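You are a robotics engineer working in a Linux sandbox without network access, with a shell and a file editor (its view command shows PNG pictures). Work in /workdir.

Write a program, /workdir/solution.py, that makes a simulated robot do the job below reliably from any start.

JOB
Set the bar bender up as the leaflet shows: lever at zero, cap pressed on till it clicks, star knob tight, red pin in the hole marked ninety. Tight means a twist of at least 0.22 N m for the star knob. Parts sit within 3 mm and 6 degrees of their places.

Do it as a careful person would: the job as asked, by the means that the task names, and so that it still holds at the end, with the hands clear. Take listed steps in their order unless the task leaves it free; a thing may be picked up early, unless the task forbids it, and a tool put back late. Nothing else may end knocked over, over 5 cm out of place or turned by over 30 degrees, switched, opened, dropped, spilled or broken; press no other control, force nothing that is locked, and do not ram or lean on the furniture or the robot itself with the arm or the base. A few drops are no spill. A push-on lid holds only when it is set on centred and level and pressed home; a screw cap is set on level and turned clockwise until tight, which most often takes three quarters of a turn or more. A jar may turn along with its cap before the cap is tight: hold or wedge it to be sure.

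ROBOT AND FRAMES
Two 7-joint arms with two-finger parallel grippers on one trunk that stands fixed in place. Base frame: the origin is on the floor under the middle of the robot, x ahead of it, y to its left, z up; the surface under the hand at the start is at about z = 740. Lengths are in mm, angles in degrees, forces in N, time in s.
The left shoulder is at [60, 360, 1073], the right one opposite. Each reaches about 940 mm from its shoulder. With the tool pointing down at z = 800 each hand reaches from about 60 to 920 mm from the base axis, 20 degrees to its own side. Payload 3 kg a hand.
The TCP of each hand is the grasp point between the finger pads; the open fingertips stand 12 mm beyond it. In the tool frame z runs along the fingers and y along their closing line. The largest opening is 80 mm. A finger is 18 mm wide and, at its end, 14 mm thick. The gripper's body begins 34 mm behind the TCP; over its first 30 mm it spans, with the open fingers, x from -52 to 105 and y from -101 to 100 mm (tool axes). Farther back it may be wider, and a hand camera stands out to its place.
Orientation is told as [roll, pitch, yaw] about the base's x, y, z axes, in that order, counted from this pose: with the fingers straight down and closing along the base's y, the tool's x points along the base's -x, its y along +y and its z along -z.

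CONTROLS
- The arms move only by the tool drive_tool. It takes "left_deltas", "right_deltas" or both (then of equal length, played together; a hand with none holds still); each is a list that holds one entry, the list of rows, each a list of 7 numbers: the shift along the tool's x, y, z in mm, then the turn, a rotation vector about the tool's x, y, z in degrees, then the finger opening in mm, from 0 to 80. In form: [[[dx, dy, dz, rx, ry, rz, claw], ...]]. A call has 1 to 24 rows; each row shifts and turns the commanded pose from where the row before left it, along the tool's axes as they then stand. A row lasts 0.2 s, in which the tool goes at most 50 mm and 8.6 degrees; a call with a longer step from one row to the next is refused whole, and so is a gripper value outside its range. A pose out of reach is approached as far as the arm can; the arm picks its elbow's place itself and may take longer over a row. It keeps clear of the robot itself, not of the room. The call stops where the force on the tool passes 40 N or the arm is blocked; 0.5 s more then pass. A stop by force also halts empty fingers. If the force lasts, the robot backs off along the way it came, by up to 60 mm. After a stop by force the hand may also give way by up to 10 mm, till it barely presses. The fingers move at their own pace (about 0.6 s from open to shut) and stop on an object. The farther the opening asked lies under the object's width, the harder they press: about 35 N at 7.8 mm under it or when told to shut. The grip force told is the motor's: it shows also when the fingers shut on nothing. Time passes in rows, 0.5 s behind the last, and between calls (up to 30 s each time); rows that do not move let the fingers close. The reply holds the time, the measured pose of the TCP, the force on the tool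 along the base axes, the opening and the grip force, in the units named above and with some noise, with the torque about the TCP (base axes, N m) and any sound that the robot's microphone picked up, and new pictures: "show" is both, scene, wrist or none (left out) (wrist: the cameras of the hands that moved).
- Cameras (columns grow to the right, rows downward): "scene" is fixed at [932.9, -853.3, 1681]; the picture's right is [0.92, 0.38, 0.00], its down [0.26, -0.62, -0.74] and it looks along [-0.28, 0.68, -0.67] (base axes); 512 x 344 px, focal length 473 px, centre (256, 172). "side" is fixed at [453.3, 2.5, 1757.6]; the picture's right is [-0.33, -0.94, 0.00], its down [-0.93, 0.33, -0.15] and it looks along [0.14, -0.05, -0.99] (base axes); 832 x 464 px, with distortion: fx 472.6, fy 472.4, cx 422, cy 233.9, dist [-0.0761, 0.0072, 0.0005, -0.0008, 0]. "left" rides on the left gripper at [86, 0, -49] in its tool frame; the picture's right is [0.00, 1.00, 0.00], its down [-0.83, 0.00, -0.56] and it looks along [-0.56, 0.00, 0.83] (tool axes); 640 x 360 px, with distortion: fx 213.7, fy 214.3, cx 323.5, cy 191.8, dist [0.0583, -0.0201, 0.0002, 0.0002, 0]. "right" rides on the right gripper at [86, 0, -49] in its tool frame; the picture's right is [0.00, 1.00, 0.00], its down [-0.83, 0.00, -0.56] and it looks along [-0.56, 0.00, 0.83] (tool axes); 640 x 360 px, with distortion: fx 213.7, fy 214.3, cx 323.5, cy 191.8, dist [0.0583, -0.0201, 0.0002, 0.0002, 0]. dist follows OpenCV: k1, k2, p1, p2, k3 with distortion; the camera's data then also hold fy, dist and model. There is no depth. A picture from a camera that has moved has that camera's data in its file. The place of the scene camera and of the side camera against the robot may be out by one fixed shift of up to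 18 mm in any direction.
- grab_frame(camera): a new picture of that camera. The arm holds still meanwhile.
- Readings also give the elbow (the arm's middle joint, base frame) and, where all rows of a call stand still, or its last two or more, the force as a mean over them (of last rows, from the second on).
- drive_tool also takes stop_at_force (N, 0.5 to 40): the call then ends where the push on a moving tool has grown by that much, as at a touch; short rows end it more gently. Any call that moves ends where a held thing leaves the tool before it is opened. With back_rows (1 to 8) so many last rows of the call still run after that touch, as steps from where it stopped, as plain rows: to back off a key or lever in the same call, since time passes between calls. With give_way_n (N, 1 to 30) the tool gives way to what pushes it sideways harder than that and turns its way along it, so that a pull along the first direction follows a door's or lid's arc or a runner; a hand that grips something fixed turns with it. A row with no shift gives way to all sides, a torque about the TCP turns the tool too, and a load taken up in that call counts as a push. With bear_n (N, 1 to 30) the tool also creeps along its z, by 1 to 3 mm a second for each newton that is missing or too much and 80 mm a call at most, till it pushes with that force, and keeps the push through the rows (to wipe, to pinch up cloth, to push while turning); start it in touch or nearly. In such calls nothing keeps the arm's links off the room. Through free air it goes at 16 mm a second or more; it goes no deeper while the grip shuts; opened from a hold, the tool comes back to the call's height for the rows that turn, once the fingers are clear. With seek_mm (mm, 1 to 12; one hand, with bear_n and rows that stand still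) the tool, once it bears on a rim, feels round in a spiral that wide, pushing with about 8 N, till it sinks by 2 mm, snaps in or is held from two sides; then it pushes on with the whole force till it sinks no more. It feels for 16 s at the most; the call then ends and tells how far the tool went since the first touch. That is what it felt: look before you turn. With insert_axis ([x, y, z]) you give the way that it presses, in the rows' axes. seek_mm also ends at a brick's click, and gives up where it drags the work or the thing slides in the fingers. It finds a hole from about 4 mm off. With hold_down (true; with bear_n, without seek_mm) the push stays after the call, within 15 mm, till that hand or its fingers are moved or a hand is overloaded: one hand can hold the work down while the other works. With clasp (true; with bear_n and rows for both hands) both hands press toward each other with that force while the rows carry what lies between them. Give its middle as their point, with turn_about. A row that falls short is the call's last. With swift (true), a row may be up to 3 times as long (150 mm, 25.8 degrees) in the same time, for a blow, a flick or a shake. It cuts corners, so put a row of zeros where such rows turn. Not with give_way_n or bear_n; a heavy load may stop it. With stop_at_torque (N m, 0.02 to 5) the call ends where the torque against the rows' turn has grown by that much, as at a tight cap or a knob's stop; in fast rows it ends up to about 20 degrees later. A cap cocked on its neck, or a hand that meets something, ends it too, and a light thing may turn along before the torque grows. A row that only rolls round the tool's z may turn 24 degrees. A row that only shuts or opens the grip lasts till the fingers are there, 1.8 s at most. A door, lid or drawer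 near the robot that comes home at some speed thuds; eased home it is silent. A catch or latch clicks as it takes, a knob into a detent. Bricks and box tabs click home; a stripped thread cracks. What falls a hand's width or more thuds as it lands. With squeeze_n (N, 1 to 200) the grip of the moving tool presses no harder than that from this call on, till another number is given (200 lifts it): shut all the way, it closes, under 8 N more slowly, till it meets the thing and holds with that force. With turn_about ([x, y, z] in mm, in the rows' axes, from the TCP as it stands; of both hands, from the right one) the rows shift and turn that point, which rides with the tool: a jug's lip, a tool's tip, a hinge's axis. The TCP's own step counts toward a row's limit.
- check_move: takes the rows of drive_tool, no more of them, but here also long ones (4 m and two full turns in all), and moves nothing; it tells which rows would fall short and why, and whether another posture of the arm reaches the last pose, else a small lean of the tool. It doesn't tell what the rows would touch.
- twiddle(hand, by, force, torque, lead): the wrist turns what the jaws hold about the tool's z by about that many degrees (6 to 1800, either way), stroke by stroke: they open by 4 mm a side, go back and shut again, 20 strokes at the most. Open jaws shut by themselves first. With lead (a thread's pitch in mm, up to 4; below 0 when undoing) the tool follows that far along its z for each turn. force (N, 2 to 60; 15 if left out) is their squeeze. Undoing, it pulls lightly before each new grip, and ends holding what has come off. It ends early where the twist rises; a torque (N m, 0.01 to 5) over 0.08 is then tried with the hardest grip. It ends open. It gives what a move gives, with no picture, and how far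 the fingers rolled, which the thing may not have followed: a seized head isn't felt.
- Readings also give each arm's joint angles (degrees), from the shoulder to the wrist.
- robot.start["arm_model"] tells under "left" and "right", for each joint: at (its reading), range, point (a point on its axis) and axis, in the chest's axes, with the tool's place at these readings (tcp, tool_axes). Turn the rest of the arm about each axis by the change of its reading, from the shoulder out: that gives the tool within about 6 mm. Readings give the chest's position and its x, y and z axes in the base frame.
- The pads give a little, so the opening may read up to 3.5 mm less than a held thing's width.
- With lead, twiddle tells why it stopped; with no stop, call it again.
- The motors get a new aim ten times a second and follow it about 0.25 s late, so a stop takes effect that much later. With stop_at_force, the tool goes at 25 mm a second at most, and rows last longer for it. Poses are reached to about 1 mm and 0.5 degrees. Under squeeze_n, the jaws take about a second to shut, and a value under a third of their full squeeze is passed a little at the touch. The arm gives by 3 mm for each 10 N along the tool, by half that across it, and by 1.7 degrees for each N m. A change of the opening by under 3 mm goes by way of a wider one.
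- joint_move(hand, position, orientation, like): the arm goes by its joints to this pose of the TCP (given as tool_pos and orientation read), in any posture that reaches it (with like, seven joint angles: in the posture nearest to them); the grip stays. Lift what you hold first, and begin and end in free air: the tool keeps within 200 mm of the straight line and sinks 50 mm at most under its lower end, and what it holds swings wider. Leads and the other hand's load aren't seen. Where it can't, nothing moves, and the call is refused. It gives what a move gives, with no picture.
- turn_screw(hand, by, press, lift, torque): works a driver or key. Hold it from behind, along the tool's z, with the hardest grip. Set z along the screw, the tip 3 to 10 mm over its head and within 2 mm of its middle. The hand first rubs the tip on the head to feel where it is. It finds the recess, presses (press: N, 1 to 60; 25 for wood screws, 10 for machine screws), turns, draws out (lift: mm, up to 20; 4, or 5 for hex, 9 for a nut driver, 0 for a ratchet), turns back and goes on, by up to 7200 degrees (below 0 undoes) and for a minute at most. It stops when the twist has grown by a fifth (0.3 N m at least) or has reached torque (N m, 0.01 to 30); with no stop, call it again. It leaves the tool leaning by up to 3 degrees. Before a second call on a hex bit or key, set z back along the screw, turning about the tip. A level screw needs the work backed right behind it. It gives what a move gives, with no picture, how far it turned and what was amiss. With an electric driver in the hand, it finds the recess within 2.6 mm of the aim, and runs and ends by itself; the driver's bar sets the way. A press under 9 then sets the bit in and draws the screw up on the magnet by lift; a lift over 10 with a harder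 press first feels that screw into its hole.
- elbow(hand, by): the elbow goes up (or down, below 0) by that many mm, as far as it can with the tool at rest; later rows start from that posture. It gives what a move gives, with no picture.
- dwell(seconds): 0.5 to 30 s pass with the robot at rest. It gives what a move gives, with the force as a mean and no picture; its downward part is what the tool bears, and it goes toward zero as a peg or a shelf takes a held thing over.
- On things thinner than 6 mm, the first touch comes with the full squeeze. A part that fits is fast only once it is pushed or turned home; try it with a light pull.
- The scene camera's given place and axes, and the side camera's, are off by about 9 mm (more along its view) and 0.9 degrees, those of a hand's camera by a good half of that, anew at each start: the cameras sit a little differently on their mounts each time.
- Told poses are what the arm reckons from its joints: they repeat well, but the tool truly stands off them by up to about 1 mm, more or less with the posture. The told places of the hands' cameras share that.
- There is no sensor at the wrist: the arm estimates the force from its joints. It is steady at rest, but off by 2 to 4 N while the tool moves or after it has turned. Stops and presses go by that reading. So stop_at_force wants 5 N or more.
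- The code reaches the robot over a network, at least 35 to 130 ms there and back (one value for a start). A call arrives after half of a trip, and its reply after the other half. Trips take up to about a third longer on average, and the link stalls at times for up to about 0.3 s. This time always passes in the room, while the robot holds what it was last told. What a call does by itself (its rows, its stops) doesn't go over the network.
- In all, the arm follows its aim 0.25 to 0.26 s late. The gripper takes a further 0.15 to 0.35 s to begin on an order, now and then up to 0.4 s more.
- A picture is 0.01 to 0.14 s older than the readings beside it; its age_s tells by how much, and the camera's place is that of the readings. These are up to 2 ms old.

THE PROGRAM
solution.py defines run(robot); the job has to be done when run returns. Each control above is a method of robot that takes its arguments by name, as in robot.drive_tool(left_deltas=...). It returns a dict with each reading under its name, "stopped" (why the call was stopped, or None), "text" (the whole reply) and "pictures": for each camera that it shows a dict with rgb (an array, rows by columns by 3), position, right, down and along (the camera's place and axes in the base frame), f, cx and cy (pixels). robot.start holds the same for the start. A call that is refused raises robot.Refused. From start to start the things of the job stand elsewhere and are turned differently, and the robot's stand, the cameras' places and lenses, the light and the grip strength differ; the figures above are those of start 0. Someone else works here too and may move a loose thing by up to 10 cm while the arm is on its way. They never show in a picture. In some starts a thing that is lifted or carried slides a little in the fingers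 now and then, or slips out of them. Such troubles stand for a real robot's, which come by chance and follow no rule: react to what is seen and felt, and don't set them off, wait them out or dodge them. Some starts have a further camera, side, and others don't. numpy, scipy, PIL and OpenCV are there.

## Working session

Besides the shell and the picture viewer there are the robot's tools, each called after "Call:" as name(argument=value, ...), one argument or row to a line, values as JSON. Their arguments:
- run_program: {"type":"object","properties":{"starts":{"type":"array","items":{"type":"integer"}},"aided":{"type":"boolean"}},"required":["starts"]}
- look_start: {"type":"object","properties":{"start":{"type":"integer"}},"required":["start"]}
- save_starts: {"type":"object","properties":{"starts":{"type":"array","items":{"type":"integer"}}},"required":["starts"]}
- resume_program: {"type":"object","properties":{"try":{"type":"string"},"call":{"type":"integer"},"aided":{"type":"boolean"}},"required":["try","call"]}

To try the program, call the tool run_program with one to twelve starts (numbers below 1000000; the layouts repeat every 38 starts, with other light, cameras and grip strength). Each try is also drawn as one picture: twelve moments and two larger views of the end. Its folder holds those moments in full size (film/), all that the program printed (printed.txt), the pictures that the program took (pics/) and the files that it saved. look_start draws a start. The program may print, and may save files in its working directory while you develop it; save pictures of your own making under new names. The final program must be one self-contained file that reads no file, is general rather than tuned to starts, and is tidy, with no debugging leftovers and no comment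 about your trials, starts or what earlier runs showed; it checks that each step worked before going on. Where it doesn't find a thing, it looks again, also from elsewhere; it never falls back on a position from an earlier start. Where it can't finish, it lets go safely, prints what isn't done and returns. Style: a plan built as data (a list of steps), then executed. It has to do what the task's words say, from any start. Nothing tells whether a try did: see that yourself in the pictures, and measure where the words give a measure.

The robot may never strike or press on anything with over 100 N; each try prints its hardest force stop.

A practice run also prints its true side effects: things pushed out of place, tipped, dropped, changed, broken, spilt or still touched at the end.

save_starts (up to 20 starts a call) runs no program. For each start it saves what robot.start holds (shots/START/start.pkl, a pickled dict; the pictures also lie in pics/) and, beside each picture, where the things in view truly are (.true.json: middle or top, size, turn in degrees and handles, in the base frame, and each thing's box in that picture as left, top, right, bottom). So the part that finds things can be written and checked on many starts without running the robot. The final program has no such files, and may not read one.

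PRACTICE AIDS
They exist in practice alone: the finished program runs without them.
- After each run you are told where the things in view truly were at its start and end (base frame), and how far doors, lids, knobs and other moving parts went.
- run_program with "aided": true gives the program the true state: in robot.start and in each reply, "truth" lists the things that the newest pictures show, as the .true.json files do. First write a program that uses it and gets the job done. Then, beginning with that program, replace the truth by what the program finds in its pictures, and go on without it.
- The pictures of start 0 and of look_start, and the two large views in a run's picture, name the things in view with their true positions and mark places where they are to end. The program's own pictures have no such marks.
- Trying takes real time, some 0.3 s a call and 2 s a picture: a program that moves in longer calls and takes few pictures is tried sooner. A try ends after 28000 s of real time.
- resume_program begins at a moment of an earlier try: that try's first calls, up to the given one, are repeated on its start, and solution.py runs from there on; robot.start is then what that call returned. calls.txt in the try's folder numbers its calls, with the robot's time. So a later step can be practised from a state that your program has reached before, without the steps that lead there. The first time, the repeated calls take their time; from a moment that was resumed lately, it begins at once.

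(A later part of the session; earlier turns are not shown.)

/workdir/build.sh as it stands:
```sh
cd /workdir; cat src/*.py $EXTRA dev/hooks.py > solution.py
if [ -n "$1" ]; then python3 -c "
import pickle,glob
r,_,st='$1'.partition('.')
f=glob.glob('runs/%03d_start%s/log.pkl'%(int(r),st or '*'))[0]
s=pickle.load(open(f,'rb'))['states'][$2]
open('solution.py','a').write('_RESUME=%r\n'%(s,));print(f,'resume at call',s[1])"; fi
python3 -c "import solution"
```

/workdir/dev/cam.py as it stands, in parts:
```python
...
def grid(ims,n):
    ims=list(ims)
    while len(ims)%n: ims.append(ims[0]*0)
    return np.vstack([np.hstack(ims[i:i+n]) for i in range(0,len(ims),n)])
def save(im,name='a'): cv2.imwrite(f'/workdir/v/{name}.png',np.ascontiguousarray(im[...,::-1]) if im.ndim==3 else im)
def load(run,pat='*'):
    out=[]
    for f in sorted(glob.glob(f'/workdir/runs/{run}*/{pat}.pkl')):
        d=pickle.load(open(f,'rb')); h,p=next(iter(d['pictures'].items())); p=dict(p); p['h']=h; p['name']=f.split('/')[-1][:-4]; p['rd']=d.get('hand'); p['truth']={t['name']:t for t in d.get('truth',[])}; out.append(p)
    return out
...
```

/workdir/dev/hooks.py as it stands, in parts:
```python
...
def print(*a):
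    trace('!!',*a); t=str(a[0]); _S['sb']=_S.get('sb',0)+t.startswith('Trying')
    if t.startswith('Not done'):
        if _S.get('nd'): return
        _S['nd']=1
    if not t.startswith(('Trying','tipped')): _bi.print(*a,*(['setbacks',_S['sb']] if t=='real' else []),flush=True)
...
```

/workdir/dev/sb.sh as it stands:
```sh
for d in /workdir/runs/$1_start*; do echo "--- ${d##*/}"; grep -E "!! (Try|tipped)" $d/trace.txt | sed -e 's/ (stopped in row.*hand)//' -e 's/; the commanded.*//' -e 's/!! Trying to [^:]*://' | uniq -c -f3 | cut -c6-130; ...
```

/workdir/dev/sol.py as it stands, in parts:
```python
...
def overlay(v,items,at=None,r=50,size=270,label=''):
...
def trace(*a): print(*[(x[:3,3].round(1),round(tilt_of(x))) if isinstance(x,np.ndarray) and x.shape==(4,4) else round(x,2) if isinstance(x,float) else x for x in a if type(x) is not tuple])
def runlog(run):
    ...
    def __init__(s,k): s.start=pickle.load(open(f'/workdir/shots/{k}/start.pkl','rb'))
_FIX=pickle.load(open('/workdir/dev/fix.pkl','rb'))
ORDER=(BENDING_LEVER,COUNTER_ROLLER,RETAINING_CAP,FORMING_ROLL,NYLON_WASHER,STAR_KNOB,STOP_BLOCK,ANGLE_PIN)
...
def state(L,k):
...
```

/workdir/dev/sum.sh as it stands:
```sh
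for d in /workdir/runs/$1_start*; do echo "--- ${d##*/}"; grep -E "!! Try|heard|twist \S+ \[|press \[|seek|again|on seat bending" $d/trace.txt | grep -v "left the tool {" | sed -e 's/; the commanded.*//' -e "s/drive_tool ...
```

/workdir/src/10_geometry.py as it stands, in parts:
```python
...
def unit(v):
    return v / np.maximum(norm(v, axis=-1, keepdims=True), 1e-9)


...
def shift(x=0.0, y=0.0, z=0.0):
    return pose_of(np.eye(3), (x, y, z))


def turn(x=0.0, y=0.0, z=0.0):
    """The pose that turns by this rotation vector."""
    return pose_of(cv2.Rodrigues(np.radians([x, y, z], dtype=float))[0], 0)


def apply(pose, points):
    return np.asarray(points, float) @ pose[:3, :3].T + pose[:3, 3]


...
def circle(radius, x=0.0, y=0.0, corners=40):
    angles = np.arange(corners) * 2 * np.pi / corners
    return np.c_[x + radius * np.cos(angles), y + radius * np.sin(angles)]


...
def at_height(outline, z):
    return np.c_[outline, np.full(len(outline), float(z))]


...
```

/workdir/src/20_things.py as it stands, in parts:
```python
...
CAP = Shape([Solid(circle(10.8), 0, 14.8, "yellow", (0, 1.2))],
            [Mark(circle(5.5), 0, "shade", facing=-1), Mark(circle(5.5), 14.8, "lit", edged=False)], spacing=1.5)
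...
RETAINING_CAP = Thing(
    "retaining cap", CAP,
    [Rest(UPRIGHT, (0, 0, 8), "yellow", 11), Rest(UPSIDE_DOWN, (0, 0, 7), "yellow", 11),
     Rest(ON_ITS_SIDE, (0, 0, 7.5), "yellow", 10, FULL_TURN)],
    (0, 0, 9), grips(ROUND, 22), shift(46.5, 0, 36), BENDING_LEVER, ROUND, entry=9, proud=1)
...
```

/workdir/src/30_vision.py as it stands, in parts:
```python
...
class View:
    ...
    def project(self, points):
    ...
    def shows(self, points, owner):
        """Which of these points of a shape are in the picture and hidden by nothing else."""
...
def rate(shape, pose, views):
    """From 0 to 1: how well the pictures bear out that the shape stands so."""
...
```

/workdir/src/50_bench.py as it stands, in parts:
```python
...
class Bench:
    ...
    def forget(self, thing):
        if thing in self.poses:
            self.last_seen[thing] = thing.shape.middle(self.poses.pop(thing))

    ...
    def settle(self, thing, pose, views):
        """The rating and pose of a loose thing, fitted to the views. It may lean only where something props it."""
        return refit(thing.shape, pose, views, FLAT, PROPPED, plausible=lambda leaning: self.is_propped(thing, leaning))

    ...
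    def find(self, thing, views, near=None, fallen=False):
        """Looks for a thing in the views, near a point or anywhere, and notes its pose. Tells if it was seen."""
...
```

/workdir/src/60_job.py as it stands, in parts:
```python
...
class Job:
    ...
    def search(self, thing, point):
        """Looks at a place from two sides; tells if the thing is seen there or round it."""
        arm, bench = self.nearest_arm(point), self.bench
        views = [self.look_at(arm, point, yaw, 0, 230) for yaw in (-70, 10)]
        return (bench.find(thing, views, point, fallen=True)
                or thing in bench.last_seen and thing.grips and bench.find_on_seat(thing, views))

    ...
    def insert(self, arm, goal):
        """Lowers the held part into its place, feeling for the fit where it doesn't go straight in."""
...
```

```bash
cd /workdir; sh dev/sum.sh 026 | cut -c1-170
```

```text
--- 026_start38
178s c59 v21 on seat bending lever 0.84 0.64 [-0.20 0.03 0 0 0 -0.13] E[0.9 0.1 0.8 yaw -0.0]
184s c62 v23 on seat bending lever 0.86 0.67 [-0.32 0.02 0 0 0 -0.15] E[0.7 0.1 0.8 yaw -0.1]
201s c73 v25 !! Trying to put the counter roller on the lever's stud: the counter roller or a thing beside it lies differently now.
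291s c121 v33   * 32}  {'heard': 'snap'} [-7.7, -5.1, 18.2] [0.1, 0.07, 0.01] 0.00
291s c121 v33 press [0.49 0.27 -1.70 -0.25 -0.20 0.10] [-7.70 -5.10 18.20]
605s c212 v46 twist 0.08 [0 0.29]
652s c232 v50   * drive_tool {'bear_n': 10, 'seek_mm': 4.0}  {'the left tool went since the first touch': [-0.8, 0.3, 0.0]} [3.7, -1.9, 1.1] [0.14, 0.
652s c232 v50 seek [-0.94 0.91 0.24 -0.35 -0.39 0.11]
706s c261 v57 on seat bending lever 0.79 0.64 [-0.07 0.14 0 0 0 -0.25] E[0.8 0.2 0.8 yaw -0.2]
--- 026_start39
179s c58 v21 on seat bending lever 0.84 0.65 [-0.03 -0.24 0 0 0 -0.36] E[-0.4 0.4 0.3 yaw -0.5]
185s c61 v23 on seat bending lever 0.88 0.69 [0.25 -0.12 0 0 0 -0.23] E[0.2 0.6 0.3 yaw -0.4]
254s c102 v30   * drive_tool {'squeeze_n': 200}  {'heard': 'snap'} [-1.1, 0.2, 0.1] [0.07, 0.15, -0.11] 30.00
267s c108 v31 press [-0.10 -0.02 -0.65 -0.10 -0.17 0] [-9.30 6.60 22.30]
593s c203 v44 twist -0.14 [0 0.21 0.55]
750s c272 v58 !! Trying to put the red pin in the hole marked 90: stopped in row 7 (left hand): the held thing left the tool
799s c292 v63 !! Trying to put the red pin in the hole marked 90: the angle pin is not in the fingers as it was.
860s c322 v71 on seat bending lever 0.79 0.60 [0.05 -0.01 0 0 0 0.13] E[-0.4 -0.3 0.3 yaw -0.0]
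--- 026_start40
177s c58 v21 on seat bending lever 0.85 0.66 [-0.12 -0.29 0 0 0 -0.08] E[-0.8 -0.5 0.1 yaw -0.2]
182s c61 v23 on seat bending lever 0.87 0.68 [-0.18 -0.26 0 0 0 -0.03] E[-0.7 -0.5 0.1 yaw -0.1]
234s c92 v29 !! Trying to put the cap on the stud: the retaining cap or a thing beside it lies differently now.
287s c120 v33   * 32}  {'heard': 'snap'} [-7.7, -1.0, 18.1] [-0.22, 0.16, 0.01] 0.00
287s c120 v33 press [0.32 0.56 -2.47 0.03 -0.09 0.10] [-7.70 -1.00 18.10]
597s c212 v46 twist 0.07 [0 0.39]
679s c252 v54   * drive_tool {'bear_n': 10, 'seek_mm': 4.0}  {'the right tool went since the first touch': [1.4, -0.6, -0.4]} [0.2, 7.4, 9.1] [0.04, -
679s c252 v54 seek [1.23 -0.39 0.43 0.91 -0.13 -0.09]
689s c258 v57 on seat bending lever 0.81 0.64 [0.02 0.10 0 0 0 -0.15] E[-0.8 -0.2 0.1 yaw -0.3]
--- 026_start41
178s c59 v21 on seat bending lever 0.84 0.64 [0.07 -0.22 0 0 0 -0.16] E[-0.1 0.6 0.6 yaw -0.2]
184s c62 v23 on seat bending lever 0.87 0.68 [0.31 -0.31 0 0 0 0.04] E[0.5 0.5 0.6 yaw -0.0]
273s c110 v31   * 32}  {'heard': 'snap'} [-8.7, -4.3, 19.1] [-0.03, 0.1, -0.13] 0.00
273s c110 v31 press [0.36 0.15 -2.01 0.12 0.19 0.10] [-8.70 -4.30 19.10]
288s c122 v34 !! Trying to put the forming roll on the post: the forming roll or a thing beside it lies differently now.
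614s c207 v46 twist -0.28 [0 0.59]
703s c257 v57 on seat bending lever 0.82 0.65 [-0.11 0.09 0 0 0 0.15] E[0.3 -0.1 0.6 yaw 0.1]
--- 026_start42
218s c79 v26 on seat bending lever 0.85 0.66 [0.26 -0.46 0 0 0 -0.30] E[-0.6 0.3 0.7 yaw -0.5]
224s c82 v28 on seat bending lever 0.86 0.67 [0.19 -0.30 0 0 0 -0.10] E[-0.3 0.4 0.7 yaw -0.3]
307s c128 v36   * 32}  {'heard': 'snap'} [-6.6, 3.9, 20.0] [0.02, 0.07, -0.02] 0.00
307s c128 v36 press [0.28 0.18 -0.88 -0.01 -0.22 0.20] [-6.60 3.90 20.00]
633s c222 v49 twist -0.10 [0 -0.04 0.26 0.34]
715s c269 v60 on seat bending lever 0.79 0.63 [0.12 0.01 0 0 0 -0.06] E[-0.3 0.7 0.7 yaw -0.3]
--- 026_start46
179s c58 v21 on seat bending lever 0.84 0.64 [0.14 -0.27 0 0 0 -0.12] E[-0.1 0.1 0.1 yaw -0.3]
185s c61 v23 on seat bending lever 0.84 0.66 [0.30 -0.25 0 0 0 -0.11] E[0.1 0.1 0.1 yaw -0.3]
236s c92 v29 !! Trying to put the cap on the stud: the retaining cap or a thing beside it lies differently now.
287s c119 v33   * 32}  {'heard': 'snap'} [-9.5, -4.0, 18.9] [-0.11, 0.03, 0.04] 0.00
287s c119 v33 press [0.16 0.16 -2.25 0.05 -0.09 0] [-9.50 -4.00 18.90]
619s c210 v46 twist -0.09 [0 0.27 0.28]
715s c261 v57 on seat bending lever 0.76 0.60 [0.15 -0.10 0 0 0 -0.02] E[0.1 -0.8 0.1 yaw -0.2]
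--- 026_start52
195s c62 v25 !! Trying to put the lever on the post: stopped in row 7 (right hand): the held thing left the tool
268s c86 v31 on seat bending lever 0.83 0.63 [-0.15 0.11 0 0 0 0.02] E[-0.1 -0.2 0.3 yaw 0.1]
273s c89 v33 on seat bending lever 0.85 0.65 [-0.11 0 0 0 0 0.12] E[0.1 -0.3 0.3 yaw 0.2]
292s c101 v35 !! Trying to put the counter roller on the lever's stud: stopped in row 11 (right hand): the held thing left the tool
399s c154 v45   * 32}  {'heard': 'snap'} [-9.4, -4.1, 17.0] [-0.01, -0.05, -0.04] 0.00
399s c154 v45 press [-0.07 0.31 -2.13 0.09 0.03 0] [-9.40 -4.10 17.00]
715s c244 v58 twist -0.10 [0 0.36]
806s c294 v69 on seat bending lever 0.74 0.59 [-0.03 0.09 0 0 0 0.06] E[0.1 -0.2 0.3 yaw 0.1]
--- 026_start53
178s c59 v21 on seat bending lever 0.83 0.66 [0.34 0.40 0 0 0 0.25] E[0.4 -0.3 0.2 yaw 0.2]
184s c62 v23 on seat bending lever 0.85 0.66 [0.23 -0.10 0 0 0 0.20] E[0.2 -0.8 0.2 yaw 0.2]
266s c108 v31   * 32}  {'heard': 'snap'} [-9.3, 5.1, 18.8] [0.04, 0.2, -0.01] 0.00
266s c108 v31 press [0.09 0.08 -0.71 -0.19 -0.12 0] [-9.30 5.10 18.80]
275s c117 v33 !! Trying to put the forming roll on the post: the forming roll or a thing beside it lies differently now.
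561s c200 v45 twist -0.04 [0 0.33]
687s c262 v57 !! Trying to put the red pin in the hole marked 90: stopped in row 18 (left hand): the held thing left the tool
765s c296 v68 on seat bending lever 0.80 0.62 [0 0.11 0 0 0 0.32] E[0.2 -0.6 0.2 yaw 0.3]
```

```bash
cd /workdir && sed -i "s/^PLAN\[_i:_i\]=\[Step('tip lever'.*//" dev/x2.py && EXTRA=dev/x2.py sh build.sh
```

```text
(no output)
```

Call:
run_program(
  starts=[5,7,10,14,16,19],
  aided=true,
)

```text
start 5: the program ran to its end; ended at 1422 s after 559 calls; force stops 0; side effects: none; picture: runs/027_start5/film.png
truly, at the start (base frame, mm): bending lever middle [618.0, -184.0, 762.0], turned -66.0 degrees; counter roller middle [728.0, 345.0, 753.0], turned -103.0 degrees; forming roll middle [599.0, 43.0, 753.0], turned 76.0 degrees; nylon washer middle [588.0, 281.0, 744.0], turned 172.0 degrees; stop block middle [646.0, -377.0, 758.0], turned 48.0 degrees; angle pin middle [760.0, -414.0, 768.0], turned -82.0 degrees; retaining cap middle [520.0, 240.0, 747.0], turned -20.0 degrees; star knob middle [792.0, 262.0, 754.0], turned 147.0 degrees; pin block middle [805.0, -320.0, 755.0], turned -90.0 degrees
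truly, at the end (base frame, mm): 
The bar bender is set up.
real 1438 cpu 241 MB 238 setbacks 1

start 7: the program ran to its end; ended at 1476 s after 550 calls; force stops 0; side effects: none; picture: runs/027_start7/film.png
truly, at the start (base frame, mm): bending lever middle [761.0, -186.0, 762.0], turned -3.0 degrees; counter roller middle [813.0, 346.0, 753.0], turned 166.0 degrees; forming roll middle [814.0, 427.0, 753.0], turned -124.0 degrees; nylon washer middle [734.0, 313.0, 744.0], turned 164.0 degrees; stop block middle [552.0, -178.0, 758.0], turned -134.0 degrees; angle pin middle [660.0, -243.0, 768.0], turned -173.0 degrees; retaining cap middle [740.0, 374.0, 747.0], turned -53.0 degrees; star knob middle [796.0, 235.0, 754.0], turned -102.0 degrees; pin block middle [805.0, -320.0, 755.0], turned -90.0 degrees
truly, at the end (base frame, mm): bending lever middle [755.0, -76.0, 778.0], turned -90.0 degrees; counter roller middle [755.0, -17.0, 779.0], turned 35.0 degrees; forming roll middle [755.0, 30.0, 779.0], turned -45.0 degrees; nylon washer middle [755.0, 31.0, 796.0], turned 164.0 degrees; stop block middle [697.0, -13.0, 774.0], turned 90.0 degrees; angle pin middle [822.0, 51.0, 768.0], turned 117.0 degrees; retaining cap middle [755.0, -17.0, 800.0], turned 21.0 degrees; star knob middle [755.0, 30.0, 815.0], turned 73.0 degrees
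The bar bender is set up.
real 1459 cpu 240 MB 237 setbacks 1

start 10: the program ran to its end; ended at 1400 s after 540 calls; force stops 0; side effects: none; picture: runs/027_start10/film.png
truly, at the start (base frame, mm): bending lever middle [533.0, -221.0, 762.0], turned 7.0 degrees; counter roller middle [638.0, 172.0, 753.0], turned 70.0 degrees; forming roll middle [722.0, 147.0, 753.0], turned 101.0 degrees; nylon washer middle [419.0, 0.0, 744.0], turned 135.0 degrees; stop block middle [470.0, -325.0, 758.0], turned 109.0 degrees; angle pin middle [767.0, -345.0, 768.0], turned -164.0 degrees; retaining cap middle [396.0, 234.0, 747.0], turned 34.0 degrees; star knob middle [578.0, 361.0, 754.0], turned 143.0 degrees; pin block middle [705.0, -370.0, 755.0], turned -90.0 degrees
truly, at the end (base frame, mm): 
The bar bender is set up.
real 1482 cpu 246 MB 239 setbacks 0

start 14: the program ran to its end; ended at 1730 s after 620 calls; force stops 0; side effects: none; picture: runs/027_start14/film.png
truly, at the start (base frame, mm): bending lever middle [626.0, -324.0, 762.0], turned -6.0 degrees; counter roller middle [624.0, 129.0, 753.0], turned 163.0 degrees; forming roll middle [479.0, -33.0, 753.0], turned 78.0 degrees; nylon washer middle [567.0, -134.0, 744.0], turned 159.0 degrees; stop block middle [470.0, -121.0, 758.0], turned 157.0 degrees; angle pin middle [790.0, -365.0, 768.0], turned 64.0 degrees; retaining cap middle [642.0, 205.0, 747.0], turned -169.0 degrees; star knob middle [778.0, 302.0, 754.0], turned 95.0 degrees; pin block middle [755.0, -420.0, 755.0], turned -90.0 degrees
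truly, at the end (base frame, mm): bending lever middle [710.0, -177.0, 778.0], turned -87.0 degrees; counter roller middle [707.0, -117.0, 779.0], turned 74.0 degrees; forming roll middle [479.0, -33.0, 753.0], turned 78.0 degrees; nylon washer middle [567.0, -134.0, 744.0], turned 159.0 degrees; stop block middle [470.0, -121.0, 758.0], turned 157.0 degrees; angle pin middle [790.0, -365.0, 768.0], turned 64.0 degrees; retaining cap middle [505.0, 100.0, 747.0], turned 75.0 degrees; star knob middle [778.0, 302.0, 754.0], turned 95.0 degrees
Not done: put the cap on the stud.
real 2075 cpu 187 MB 238 setbacks 9

start 16: the program ran to its end; ended at 1463 s after 572 calls; force stops 0; side effects: none; picture: runs/027_start16/film.png
truly, at the start (base frame, mm): bending lever middle [648.0, -325.0, 762.0], turned 1.0 degrees; counter roller middle [485.0, 108.0, 753.0], turned 34.0 degrees; forming roll middle [413.0, 196.0, 753.0], turned 84.0 degrees; nylon washer middle [589.0, 175.0, 744.0], turned -71.0 degrees; stop block middle [731.0, -252.0, 758.0], turned 95.0 degrees; angle pin middle [642.0, -553.0, 768.0], turned -137.0 degrees; retaining cap middle [578.0, 116.0, 747.0], turned 178.0 degrees; star knob middle [872.0, 274.0, 754.0], turned -123.0 degrees; pin block middle [705.0, -420.0, 755.0], turned -90.0 degrees; leaflet middle [889.0, -21.0, 873.0], turned -86.0 degrees
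truly, at the end (base frame, mm): bending lever middle [656.0, -176.0, 778.0], turned -90.0 degrees; counter roller middle [655.0, -116.0, 779.0], turned -14.0 degrees; forming roll middle [655.0, -69.0, 779.0], turned -44.0 degrees; nylon washer middle [655.0, -70.0, 796.0], turned -70.0 degrees; stop block middle [597.0, -112.0, 774.0], turned 90.0 degrees; angle pin middle [722.0, -49.0, 768.0], turned -147.0 degrees; retaining cap middle [656.0, -117.0, 800.0], turned -88.0 degrees; star knob middle [655.0, -70.0, 815.0], turned -122.0 degrees
The bar bender is set up.
real 1481 cpu 214 MB 238 setbacks 1

start 19: the program ran to its end; ended at 1561 s after 589 calls; force stops 0; side effects: none; picture: runs/027_start19/film.png
truly, at the start (base frame, mm): bending lever middle [569.0, -270.0, 762.0], turned 3.0 degrees; counter roller middle [574.0, 200.0, 753.0], turned 45.0 degrees; forming roll middle [504.0, -77.0, 753.0], turned -59.0 degrees; nylon washer middle [690.0, 212.0, 744.0], turned -85.0 degrees; stop block middle [559.0, -417.0, 758.0], turned -15.0 degrees; angle pin middle [840.0, -328.0, 768.0], turned -106.0 degrees; retaining cap middle [603.0, 283.0, 747.0], turned -137.0 degrees; star knob middle [774.0, 267.0, 754.0], turned -32.0 degrees; pin block middle [705.0, -370.0, 755.0], turned -90.0 degrees
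truly, at the end (base frame, mm): bending lever middle [655.0, -126.0, 778.0], turned -90.0 degrees; counter roller middle [655.0, -67.0, 779.0], turned 176.0 degrees; forming roll middle [655.0, -20.0, 779.0], turned -95.0 degrees; nylon washer middle [655.0, -20.0, 796.0], turned -85.0 degrees; stop block middle [597.0, -63.0, 774.0], turned -90.0 degrees; angle pin middle [722.0, 1.0, 768.0], turned 74.0 degrees; retaining cap middle [655.0, -67.0, 800.0], turned 6.0 degrees; star knob middle [655.0, -20.0, 815.0], turned 14.0 degrees
The bar bender is set up.
real 1575 cpu 207 MB 238 setbacks 2
```

```bash
cd /workdir; sh dev/sb.sh 027 | grep -v tipped | cut -c1-150
```

```text
--- 027_start10
--- 027_start14
 1 301s c111 v31  stopped in row 23 (left hand): the held thing left the tool
 2 616s c229 v53  the retaining cap does not go into its place.
 1 928s c339 v71  stopped in row 8 (right hand): the held thing left the tool
 2 1109s c397 v80  the retaining cap does not go into its place.
 1 1357s c482 v94  stopped in row 17 (right hand): the held thing left the tool
 1 1459s c526 v105  stopped in row 8 (left hand): the held thing left the tool
 1 1691s c607 v121  the retaining cap does not go into its place.
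--- 027_start16
 1 233s c88 v27  stopped in row 14 (left hand): the held thing left the tool
--- 027_start19
 1 445s c177 v44  the retaining cap or a thing beside it lies differently now.
 1 608s c228 v51  the retaining cap does not go into its place.
--- 027_start5
 1 616s c266 v63  the forming roll or a thing beside it lies differently now.
--- 027_start7
 1 236s c85 v27  the counter roller or a thing beside it lies differently now.
```

View /workdir/runs/027_start5/film.png

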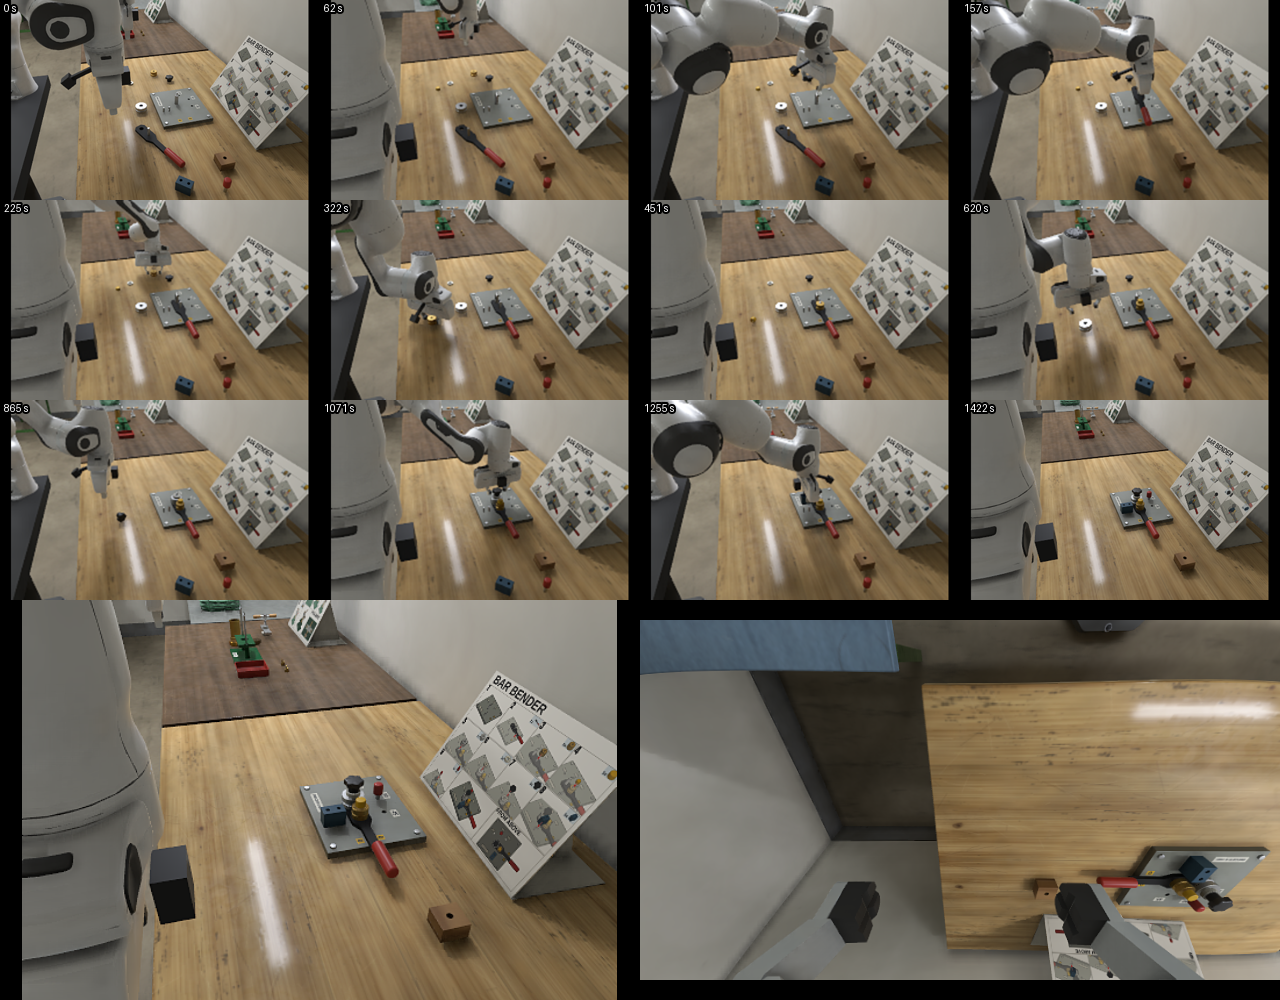

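```bash
cd /workdir && awk '$1+0>440 && $1+0<640' runs/027_start14/trace.txt | grep -v "follow\|'stop_at_force'" | cut -c1-200; grep -h "on seat counter\|on seat bend" runs/027_start14/trace.txt
```

```text
444s c174 v44 hold 0.81 [-1.20 0.07 0.07 0.16 -0.02 -0.11] 21.00 E[-0.6 0.6 -1.6 tilt 95/95] plate [0.51 -1.13 -0.17]
463s c182 v46 find retaining cap 0.73 <518.8 82.9 750.4 yaw -76.5 tilt 90> True E[0.2 1.1 -0.6 tilt 90/90]
463s c182 v46 plan right 14.66 <515.0 100.0 757.3 yaw 102.5 lean -42 v> 40 <708.6 -121.8 809.1 yaw 120.1 lean 48 v>
482s c193 v48 grip 20.80 22.0 [1.77 0.24 11.02]
489s c195 v49 hold 0.50 [1.27 0.23 -0.82 -0.15 0.26 0.17] 20.80 E[0.4 -1.5 0.6 tilt 0/180] plate [-0.53 -1.87 0.02]
493s c198 v49 line [0.10 0.06 0.59 -0.07 0.38 0.09]
495s c199 v49 down [0.40 -0.14 8.49 0 0.27 0.04] [0 0.60 1.20]
512s c200 v49   * drive_tool {'bear_n': 10, 'seek_mm': 4.0}  {'the right tool went since the first touch': [0.5, 0.6, 0.0]} [0.1, 1.4, 6.5] [-0.37, -0.12, -0.2] 20.80
512s c200 v49 seek [1.20 0.66 8.19 0.32 -0.08 0.52]
514s c202 v50 hold 0.46 [0.71 0.04 -0.55 -0.03 0.25 0.04] 20.80 E[1.3 -1.7 0.2 tilt 0/180] plate [-0.65 -1.84 0.06]
518s c205 v50 line [0.18 0.06 -0.06 0.08 -0.16 -0.48]
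520s c206 v50 down [1.78 -0.14 8.24 0.16 -0.11 -0.38] [0.30 -1.30 0.20]
538s c207 v50   * drive_tool {'bear_n': 10, 'seek_mm': 4.0}  {'the right tool went since the first touch': [0.0, 1.6, -0.1]} [2.6, -3.2, 7.9] [0.19, 0.1, 0.02] 20.60
538s c207 v50 seek [1.18 1.36 7.74 0.03 -0.27 0.34]
540s c209 v51 hold 0.46 [0.23 0 -0.15 -0.07 0.15 0.08] 20.60 E[1.2 -1.8 -0.4 tilt 0/180] plate [-0.50 -2.85 0.24]
544s c212 v51 line [-0.59 -0.40 0.08 -0.20 -0.20 -0.08]
546s c213 v51 down [-0.79 -0.50 8.08 -0.20 -0.20 -0.08] [-0.30 -1.40 0.60]
563s c214 v51   * drive_tool {'bear_n': 10, 'seek_mm': 4.0}  {'the right tool went since the first touch': [-0.2, 0.9, -0.1]} [-1.0, -2.9, 7.9] [0.13, 0.1, -0.24] 20.60
563s c214 v51 seek [-0.89 0.50 7.68 0.16 -0.21 -0.91]
565s c216 v52 hold 0.46 [-0.10 0.01 0.03 0.07 0.19 -0.08] 20.60 E[0.7 -1.6 0.1 tilt 0/179] plate [-0.59 -1.88 0.08]
570s c219 v52 line [0.30 0.50 -0.55 0.46 0.08 0.12]
571s c220 v52 down [1.00 1.50 8.15 0.17 -0.02 0.09] [0.60 0.60 2.10]
588s c221 v52   * drive_tool {'bear_n': 10, 'seek_mm': 4.0}  {'the right tool went since the first touch': [0.2, 1.0, 0.0]} [0.2, -1.1, 7.9] [-0.12, 0.08, 0.06] 20.60
588s c221 v52 seek [0.70 2.50 7.75 -0.15 -0.28 -1.38]
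591s c223 v53 hold 0.46 [-0.12 0.01 0.04 0.10 0.22 -0.12] 20.60 E[0.4 -1.9 -0.1 tilt 0/180] plate [-0.51 -1.98 0.10]
595s c226 v53 line [0.16 -0.07 -0.17 -0.10 0.40 -0.05]
597s c227 v53 down [0.96 -1.57 8.03 -0.10 0.40 -0.05] [0.10 -0.90 0.80]
614s c228 v53   * drive_tool {'bear_n': 10, 'seek_mm': 4.0}  {'the right tool went since the first touch': [0.2, 1.3, -0.1]} [0.6, 1.6, 6.4] [0.07, 0.22, -0.07] 20.60
614s c228 v53 seek [1.06 -0.17 7.83 0.27 0.16 0.09]
616s c229 v53 !! Trying to put the cap on the stud: the retaining cap does not go into its place.
182s c58 v21 on seat bending lever 0.85 0.66 [-0.21 0.27 0 0 0 -0.45] E[-0.9 0.6 0.1 yaw -0.1]
188s c61 v23 on seat bending lever 0.86 0.66 [0.04 0.16 0 0 0 -3.81] E[-0.3 0.5 0.1 yaw 0.1]
211s c74 v25 on seat bending lever 0.87 0.68 [0.07 0.15 0 0 0 0.17] E[0.2 0.2 0.1 yaw 0.1]
354s c136 v37 on seat counter roller 0.75 0.54 [-0.03 -0.14 0 0 0 0] E[0.0 0.1 -0.4 tilt 0/180]
```

```bash
cd /workdir/dev && grep -h "find retaining\|follow retaining\| hold " ../runs/027_start14/trace.txt | awk '$1+0>440' | cut -c1-150 | awk '!/hold/ || !h {print} {h=/hold/}' | head -24; cat > /tmp/q.py <<'E'
import sys;sys.path.insert(0,'/workdir/dev')
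from sol import *
L=runlog('27.14');b=state(L,12).bench;th=RETAINING_CAP;b.forget(th);vs=[L['V'](i) for i in (45,46,47,48)]
b.find(th,vs[:2],np.array([515,100,750.]),True);P=b.poses[th]
Q=P@shift(z=7.4)@turn(x=180)@shift(z=-7.4);r,Q=b.settle(th,Q,vs[:2]);print(r)
for v in vs: print(rate(CAP,P,[v]),rate(CAP,Q,[v]))
at=apply(P,(0,0,7))
save(grid([overlay(v,it,at,25,220) for it in ([],[(CAP,P)],[(CAP,Q)]) for v in vs],4))
E
python3 /tmp/q.py
```

```text
444s c174 v44 hold 0.81 [-1.20 0.07 0.07 0.16 -0.02 -0.11] 21.00 E[-0.6 0.6 -1.6 tilt 95/95] plate [0.51 -1.13 -0.17]
463s c182 v46 find retaining cap 0.73 <518.8 82.9 750.4 yaw -76.5 tilt 90> True E[0.2 1.1 -0.6 tilt 90/90]
472s c188 v47 follow retaining cap 0.78 0.78 [-0.34 0.30 0 0 0 0.58] E[-0.2 1.4 -0.6 tilt 89/90]
477s c191 v48 follow retaining cap 0.80 0.82 [0.17 -0.13 0 0 0 2.18] E[-0.3 1.2 -0.6 tilt 90/90]
489s c195 v49 hold 0.50 [1.27 0.23 -0.82 -0.15 0.26 0.17] 20.80 E[0.4 -1.5 0.6 tilt 0/180] plate [-0.53 -1.87 0.02]
648s c240 v55 find retaining cap 0.88 <509.0 100.0 754.4 yaw -0.0 lean 0 v> True E[0.0 -0.0 -0.0 tilt 180/180]
672s c249 v56 follow retaining cap 0.89 0.89 [0.43 -0.18 0 0 0 0] E[0.4 -0.2 -0.0 tilt 180/180]
677s c252 v57 follow retaining cap 0.82 0.76 [-0.06 0.08 0 0 0 0] E[0.4 -0.1 -0.0 tilt 180/180]
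689s c257 v58 hold 0.88 [-1.50 0.09 0.06 -0.02 -0.02 0.01] 21.20 E[0.4 0.7 -1.3 tilt 95/95] plate [0.96 -0.79 -0.12]
708s c265 v60 find retaining cap 0.74 <517.5 88.7 750.4 yaw 126.5 tilt 90> True E[0.1 1.2 -0.6 tilt 89/90]
718s c272 v61 follow retaining cap 0.92 0.92 [-0.03 -0.21 0 0 0 0.20] E[0.0 1.0 -0.6 tilt 89/90]
723s c275 v62 follow retaining cap 0.88 0.85 [0.15 0.06 0 0 0 -0.15] E[0.2 1.1 -0.6 tilt 90/90]
735s c279 v63 hold 0.68 [1.43 0.07 -1.31 0.78 -0.08 -0.63] 20.80 E[0.0 -1.1 -0.2 tilt 1/179] plate [-0.37 -0.68 -0.16]
894s c324 v69 find retaining cap 0.85 <505.9 100.2 754.4 yaw 0.0 lean 0 v> True E[-0.1 0.2 -0.0 tilt 180/180]
916s c333 v70 follow retaining cap 0.91 0.91 [0.31 -0.41 0 0 0 0] E[0.2 -0.2 -0.0 tilt 180/180]
921s c336 v71 follow retaining cap 0.80 0.71 [-0.02 0.08 0 0 0 0] E[0.2 -0.1 -0.0 tilt 180/180]
948s c346 v73 find retaining cap 0.83 <494.6 104.9 750.4 yaw 146.1 tilt 90> True E[-1.1 0.1 -0.6 tilt 89/90]
965s c355 v74 follow retaining cap 0.79 0.79 [0.43 0.16 0 0 0 -1.50] E[-0.6 0.4 -0.6 tilt 89/90]
969s c358 v75 follow retaining cap 0.83 0.85 [0.25 -0.02 0 0 0 2.45] E[-0.5 0.1 -0.6 tilt 89/90]
982s c363 v76 hold 0.67 [2.99 0.13 -0.82 -0.04 0.29 0.04] 20.20 E[1.2 -2.1 -0.6 tilt 0/177] plate [-0.72 -1.95 0.13]
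1142s c408 v82 find retaining cap 0.83 <504.9 108.0 754.4 yaw 0.0 lean 0 v> True E[-0.1 0.0 -0.0 tilt 180/180]
1164s c417 v83 follow retaining cap 0.89 0.89 [0.12 0.01 0 0 0 0] E[-0.0 0.1 -0.0 tilt 180/180]
1168s c420 v84 follow retaining cap 0.84 0.80 [-0.04 -0.02 0 0 0 0] E[-0.0 0.0 -0.0 tilt 180/180]
1180s c425 v85 hold 0.87 [-1.11 0.10 -0.09 0.66 0.01 -0.44] 21.00 E[0.1 1.0 -1.5 tilt 95/95] plate [0.55 -0.72 -0.14]
find retaining cap 0.73 (array([518.8,  82.9, 750.4]), 90) True
0.7288491098167846
0.6595574378252858 0.7123872551250701
0.8023489897286552 0.7372749089913583
0.7226651236866414 0.712863269128591
0.8352299466607999 0.8502952660631435
```

View /workdir/v/a.png

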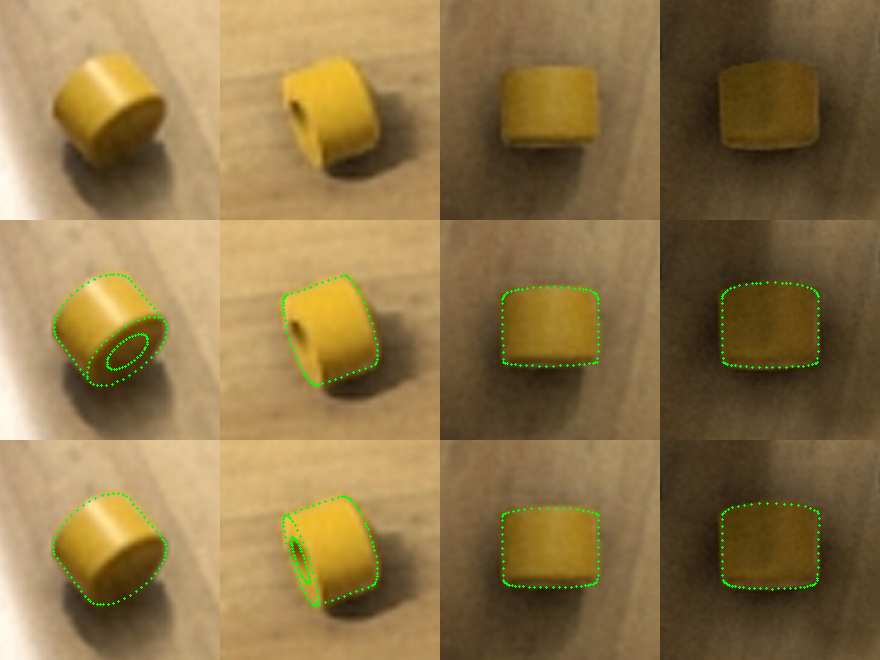

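```bash
cd /workdir/dev && cat > h1.py <<'E'
from sol import *
import sol,re,glob
sol.trace=lambda *a:0
th=RETAINING_CAP;C=[]
for d in sorted(glob.glob('/workdir/runs/02[347]_*')):
    run=d.split('/')[-1].replace('_start','.');L=runlog(run);k=None
    for l in open(d+'/trace.txt'):
        m=re.search(r'== step (\d+)',l)
        if m: k=int(m[1])
        m=re.search(r' v(\d+) find retaining cap (0.[5-9]\d) <(\S+) (\S+) (\S+) .* True',l)
        if m:
            i=int(m[1]);b=state(L,k).bench;b.forget(th);vs=[L['V'](i-1),L['V'](i)]
            if b.find(th,vs,np.array([float(m[3]),float(m[4]),750]),True): C.append((run,i,b.poses[th]))
pickle.dump(C,open('caps.pkl','wb'));print(len(C))
E
python3 h1.py; cat > h2.py <<'E'
from sol import *
R=[]
for run,i,P in pickle.load(open('caps.pkl','rb')):
    L=runlog(run)
    for v in (L['V'](i-1),L['V'](i)):
        for z,way in((0,-1),(14.8,1)):
            f=way*unit(v.eye-apply(P,(0,0,z)))@P[:3,2]
            if f>0.15 and v.shows(apply(P,at_height(circle(8),z)),CAP).all():
                def s(r): return cv2.remap(np.float32(v.rgb[...,0]),np.float32(v.project(apply(P,at_height(r,z))))[None],None,cv2.INTER_LINEAR)[0]
                mid=s(np.vstack([circle(r,corners=16) for r in(1.5,3.5)]));rim=s(circle(8))
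                R.append((np.log(np.percentile(rim,25)/np.percentile(mid,15)),f,overlay(v,[],apply(P,(0,0,7)),16,64)))
R.sort(key=lambda r:r[0])
for c,f,im in R: cv2.putText(im,'%.2f %d'%(c,f*10),(0,10),0,.36,(255,255,255),1)
save(grid([r[2] for r in R],18));print(len(R))
E
python3 h2.py
```

```text
76
145
```

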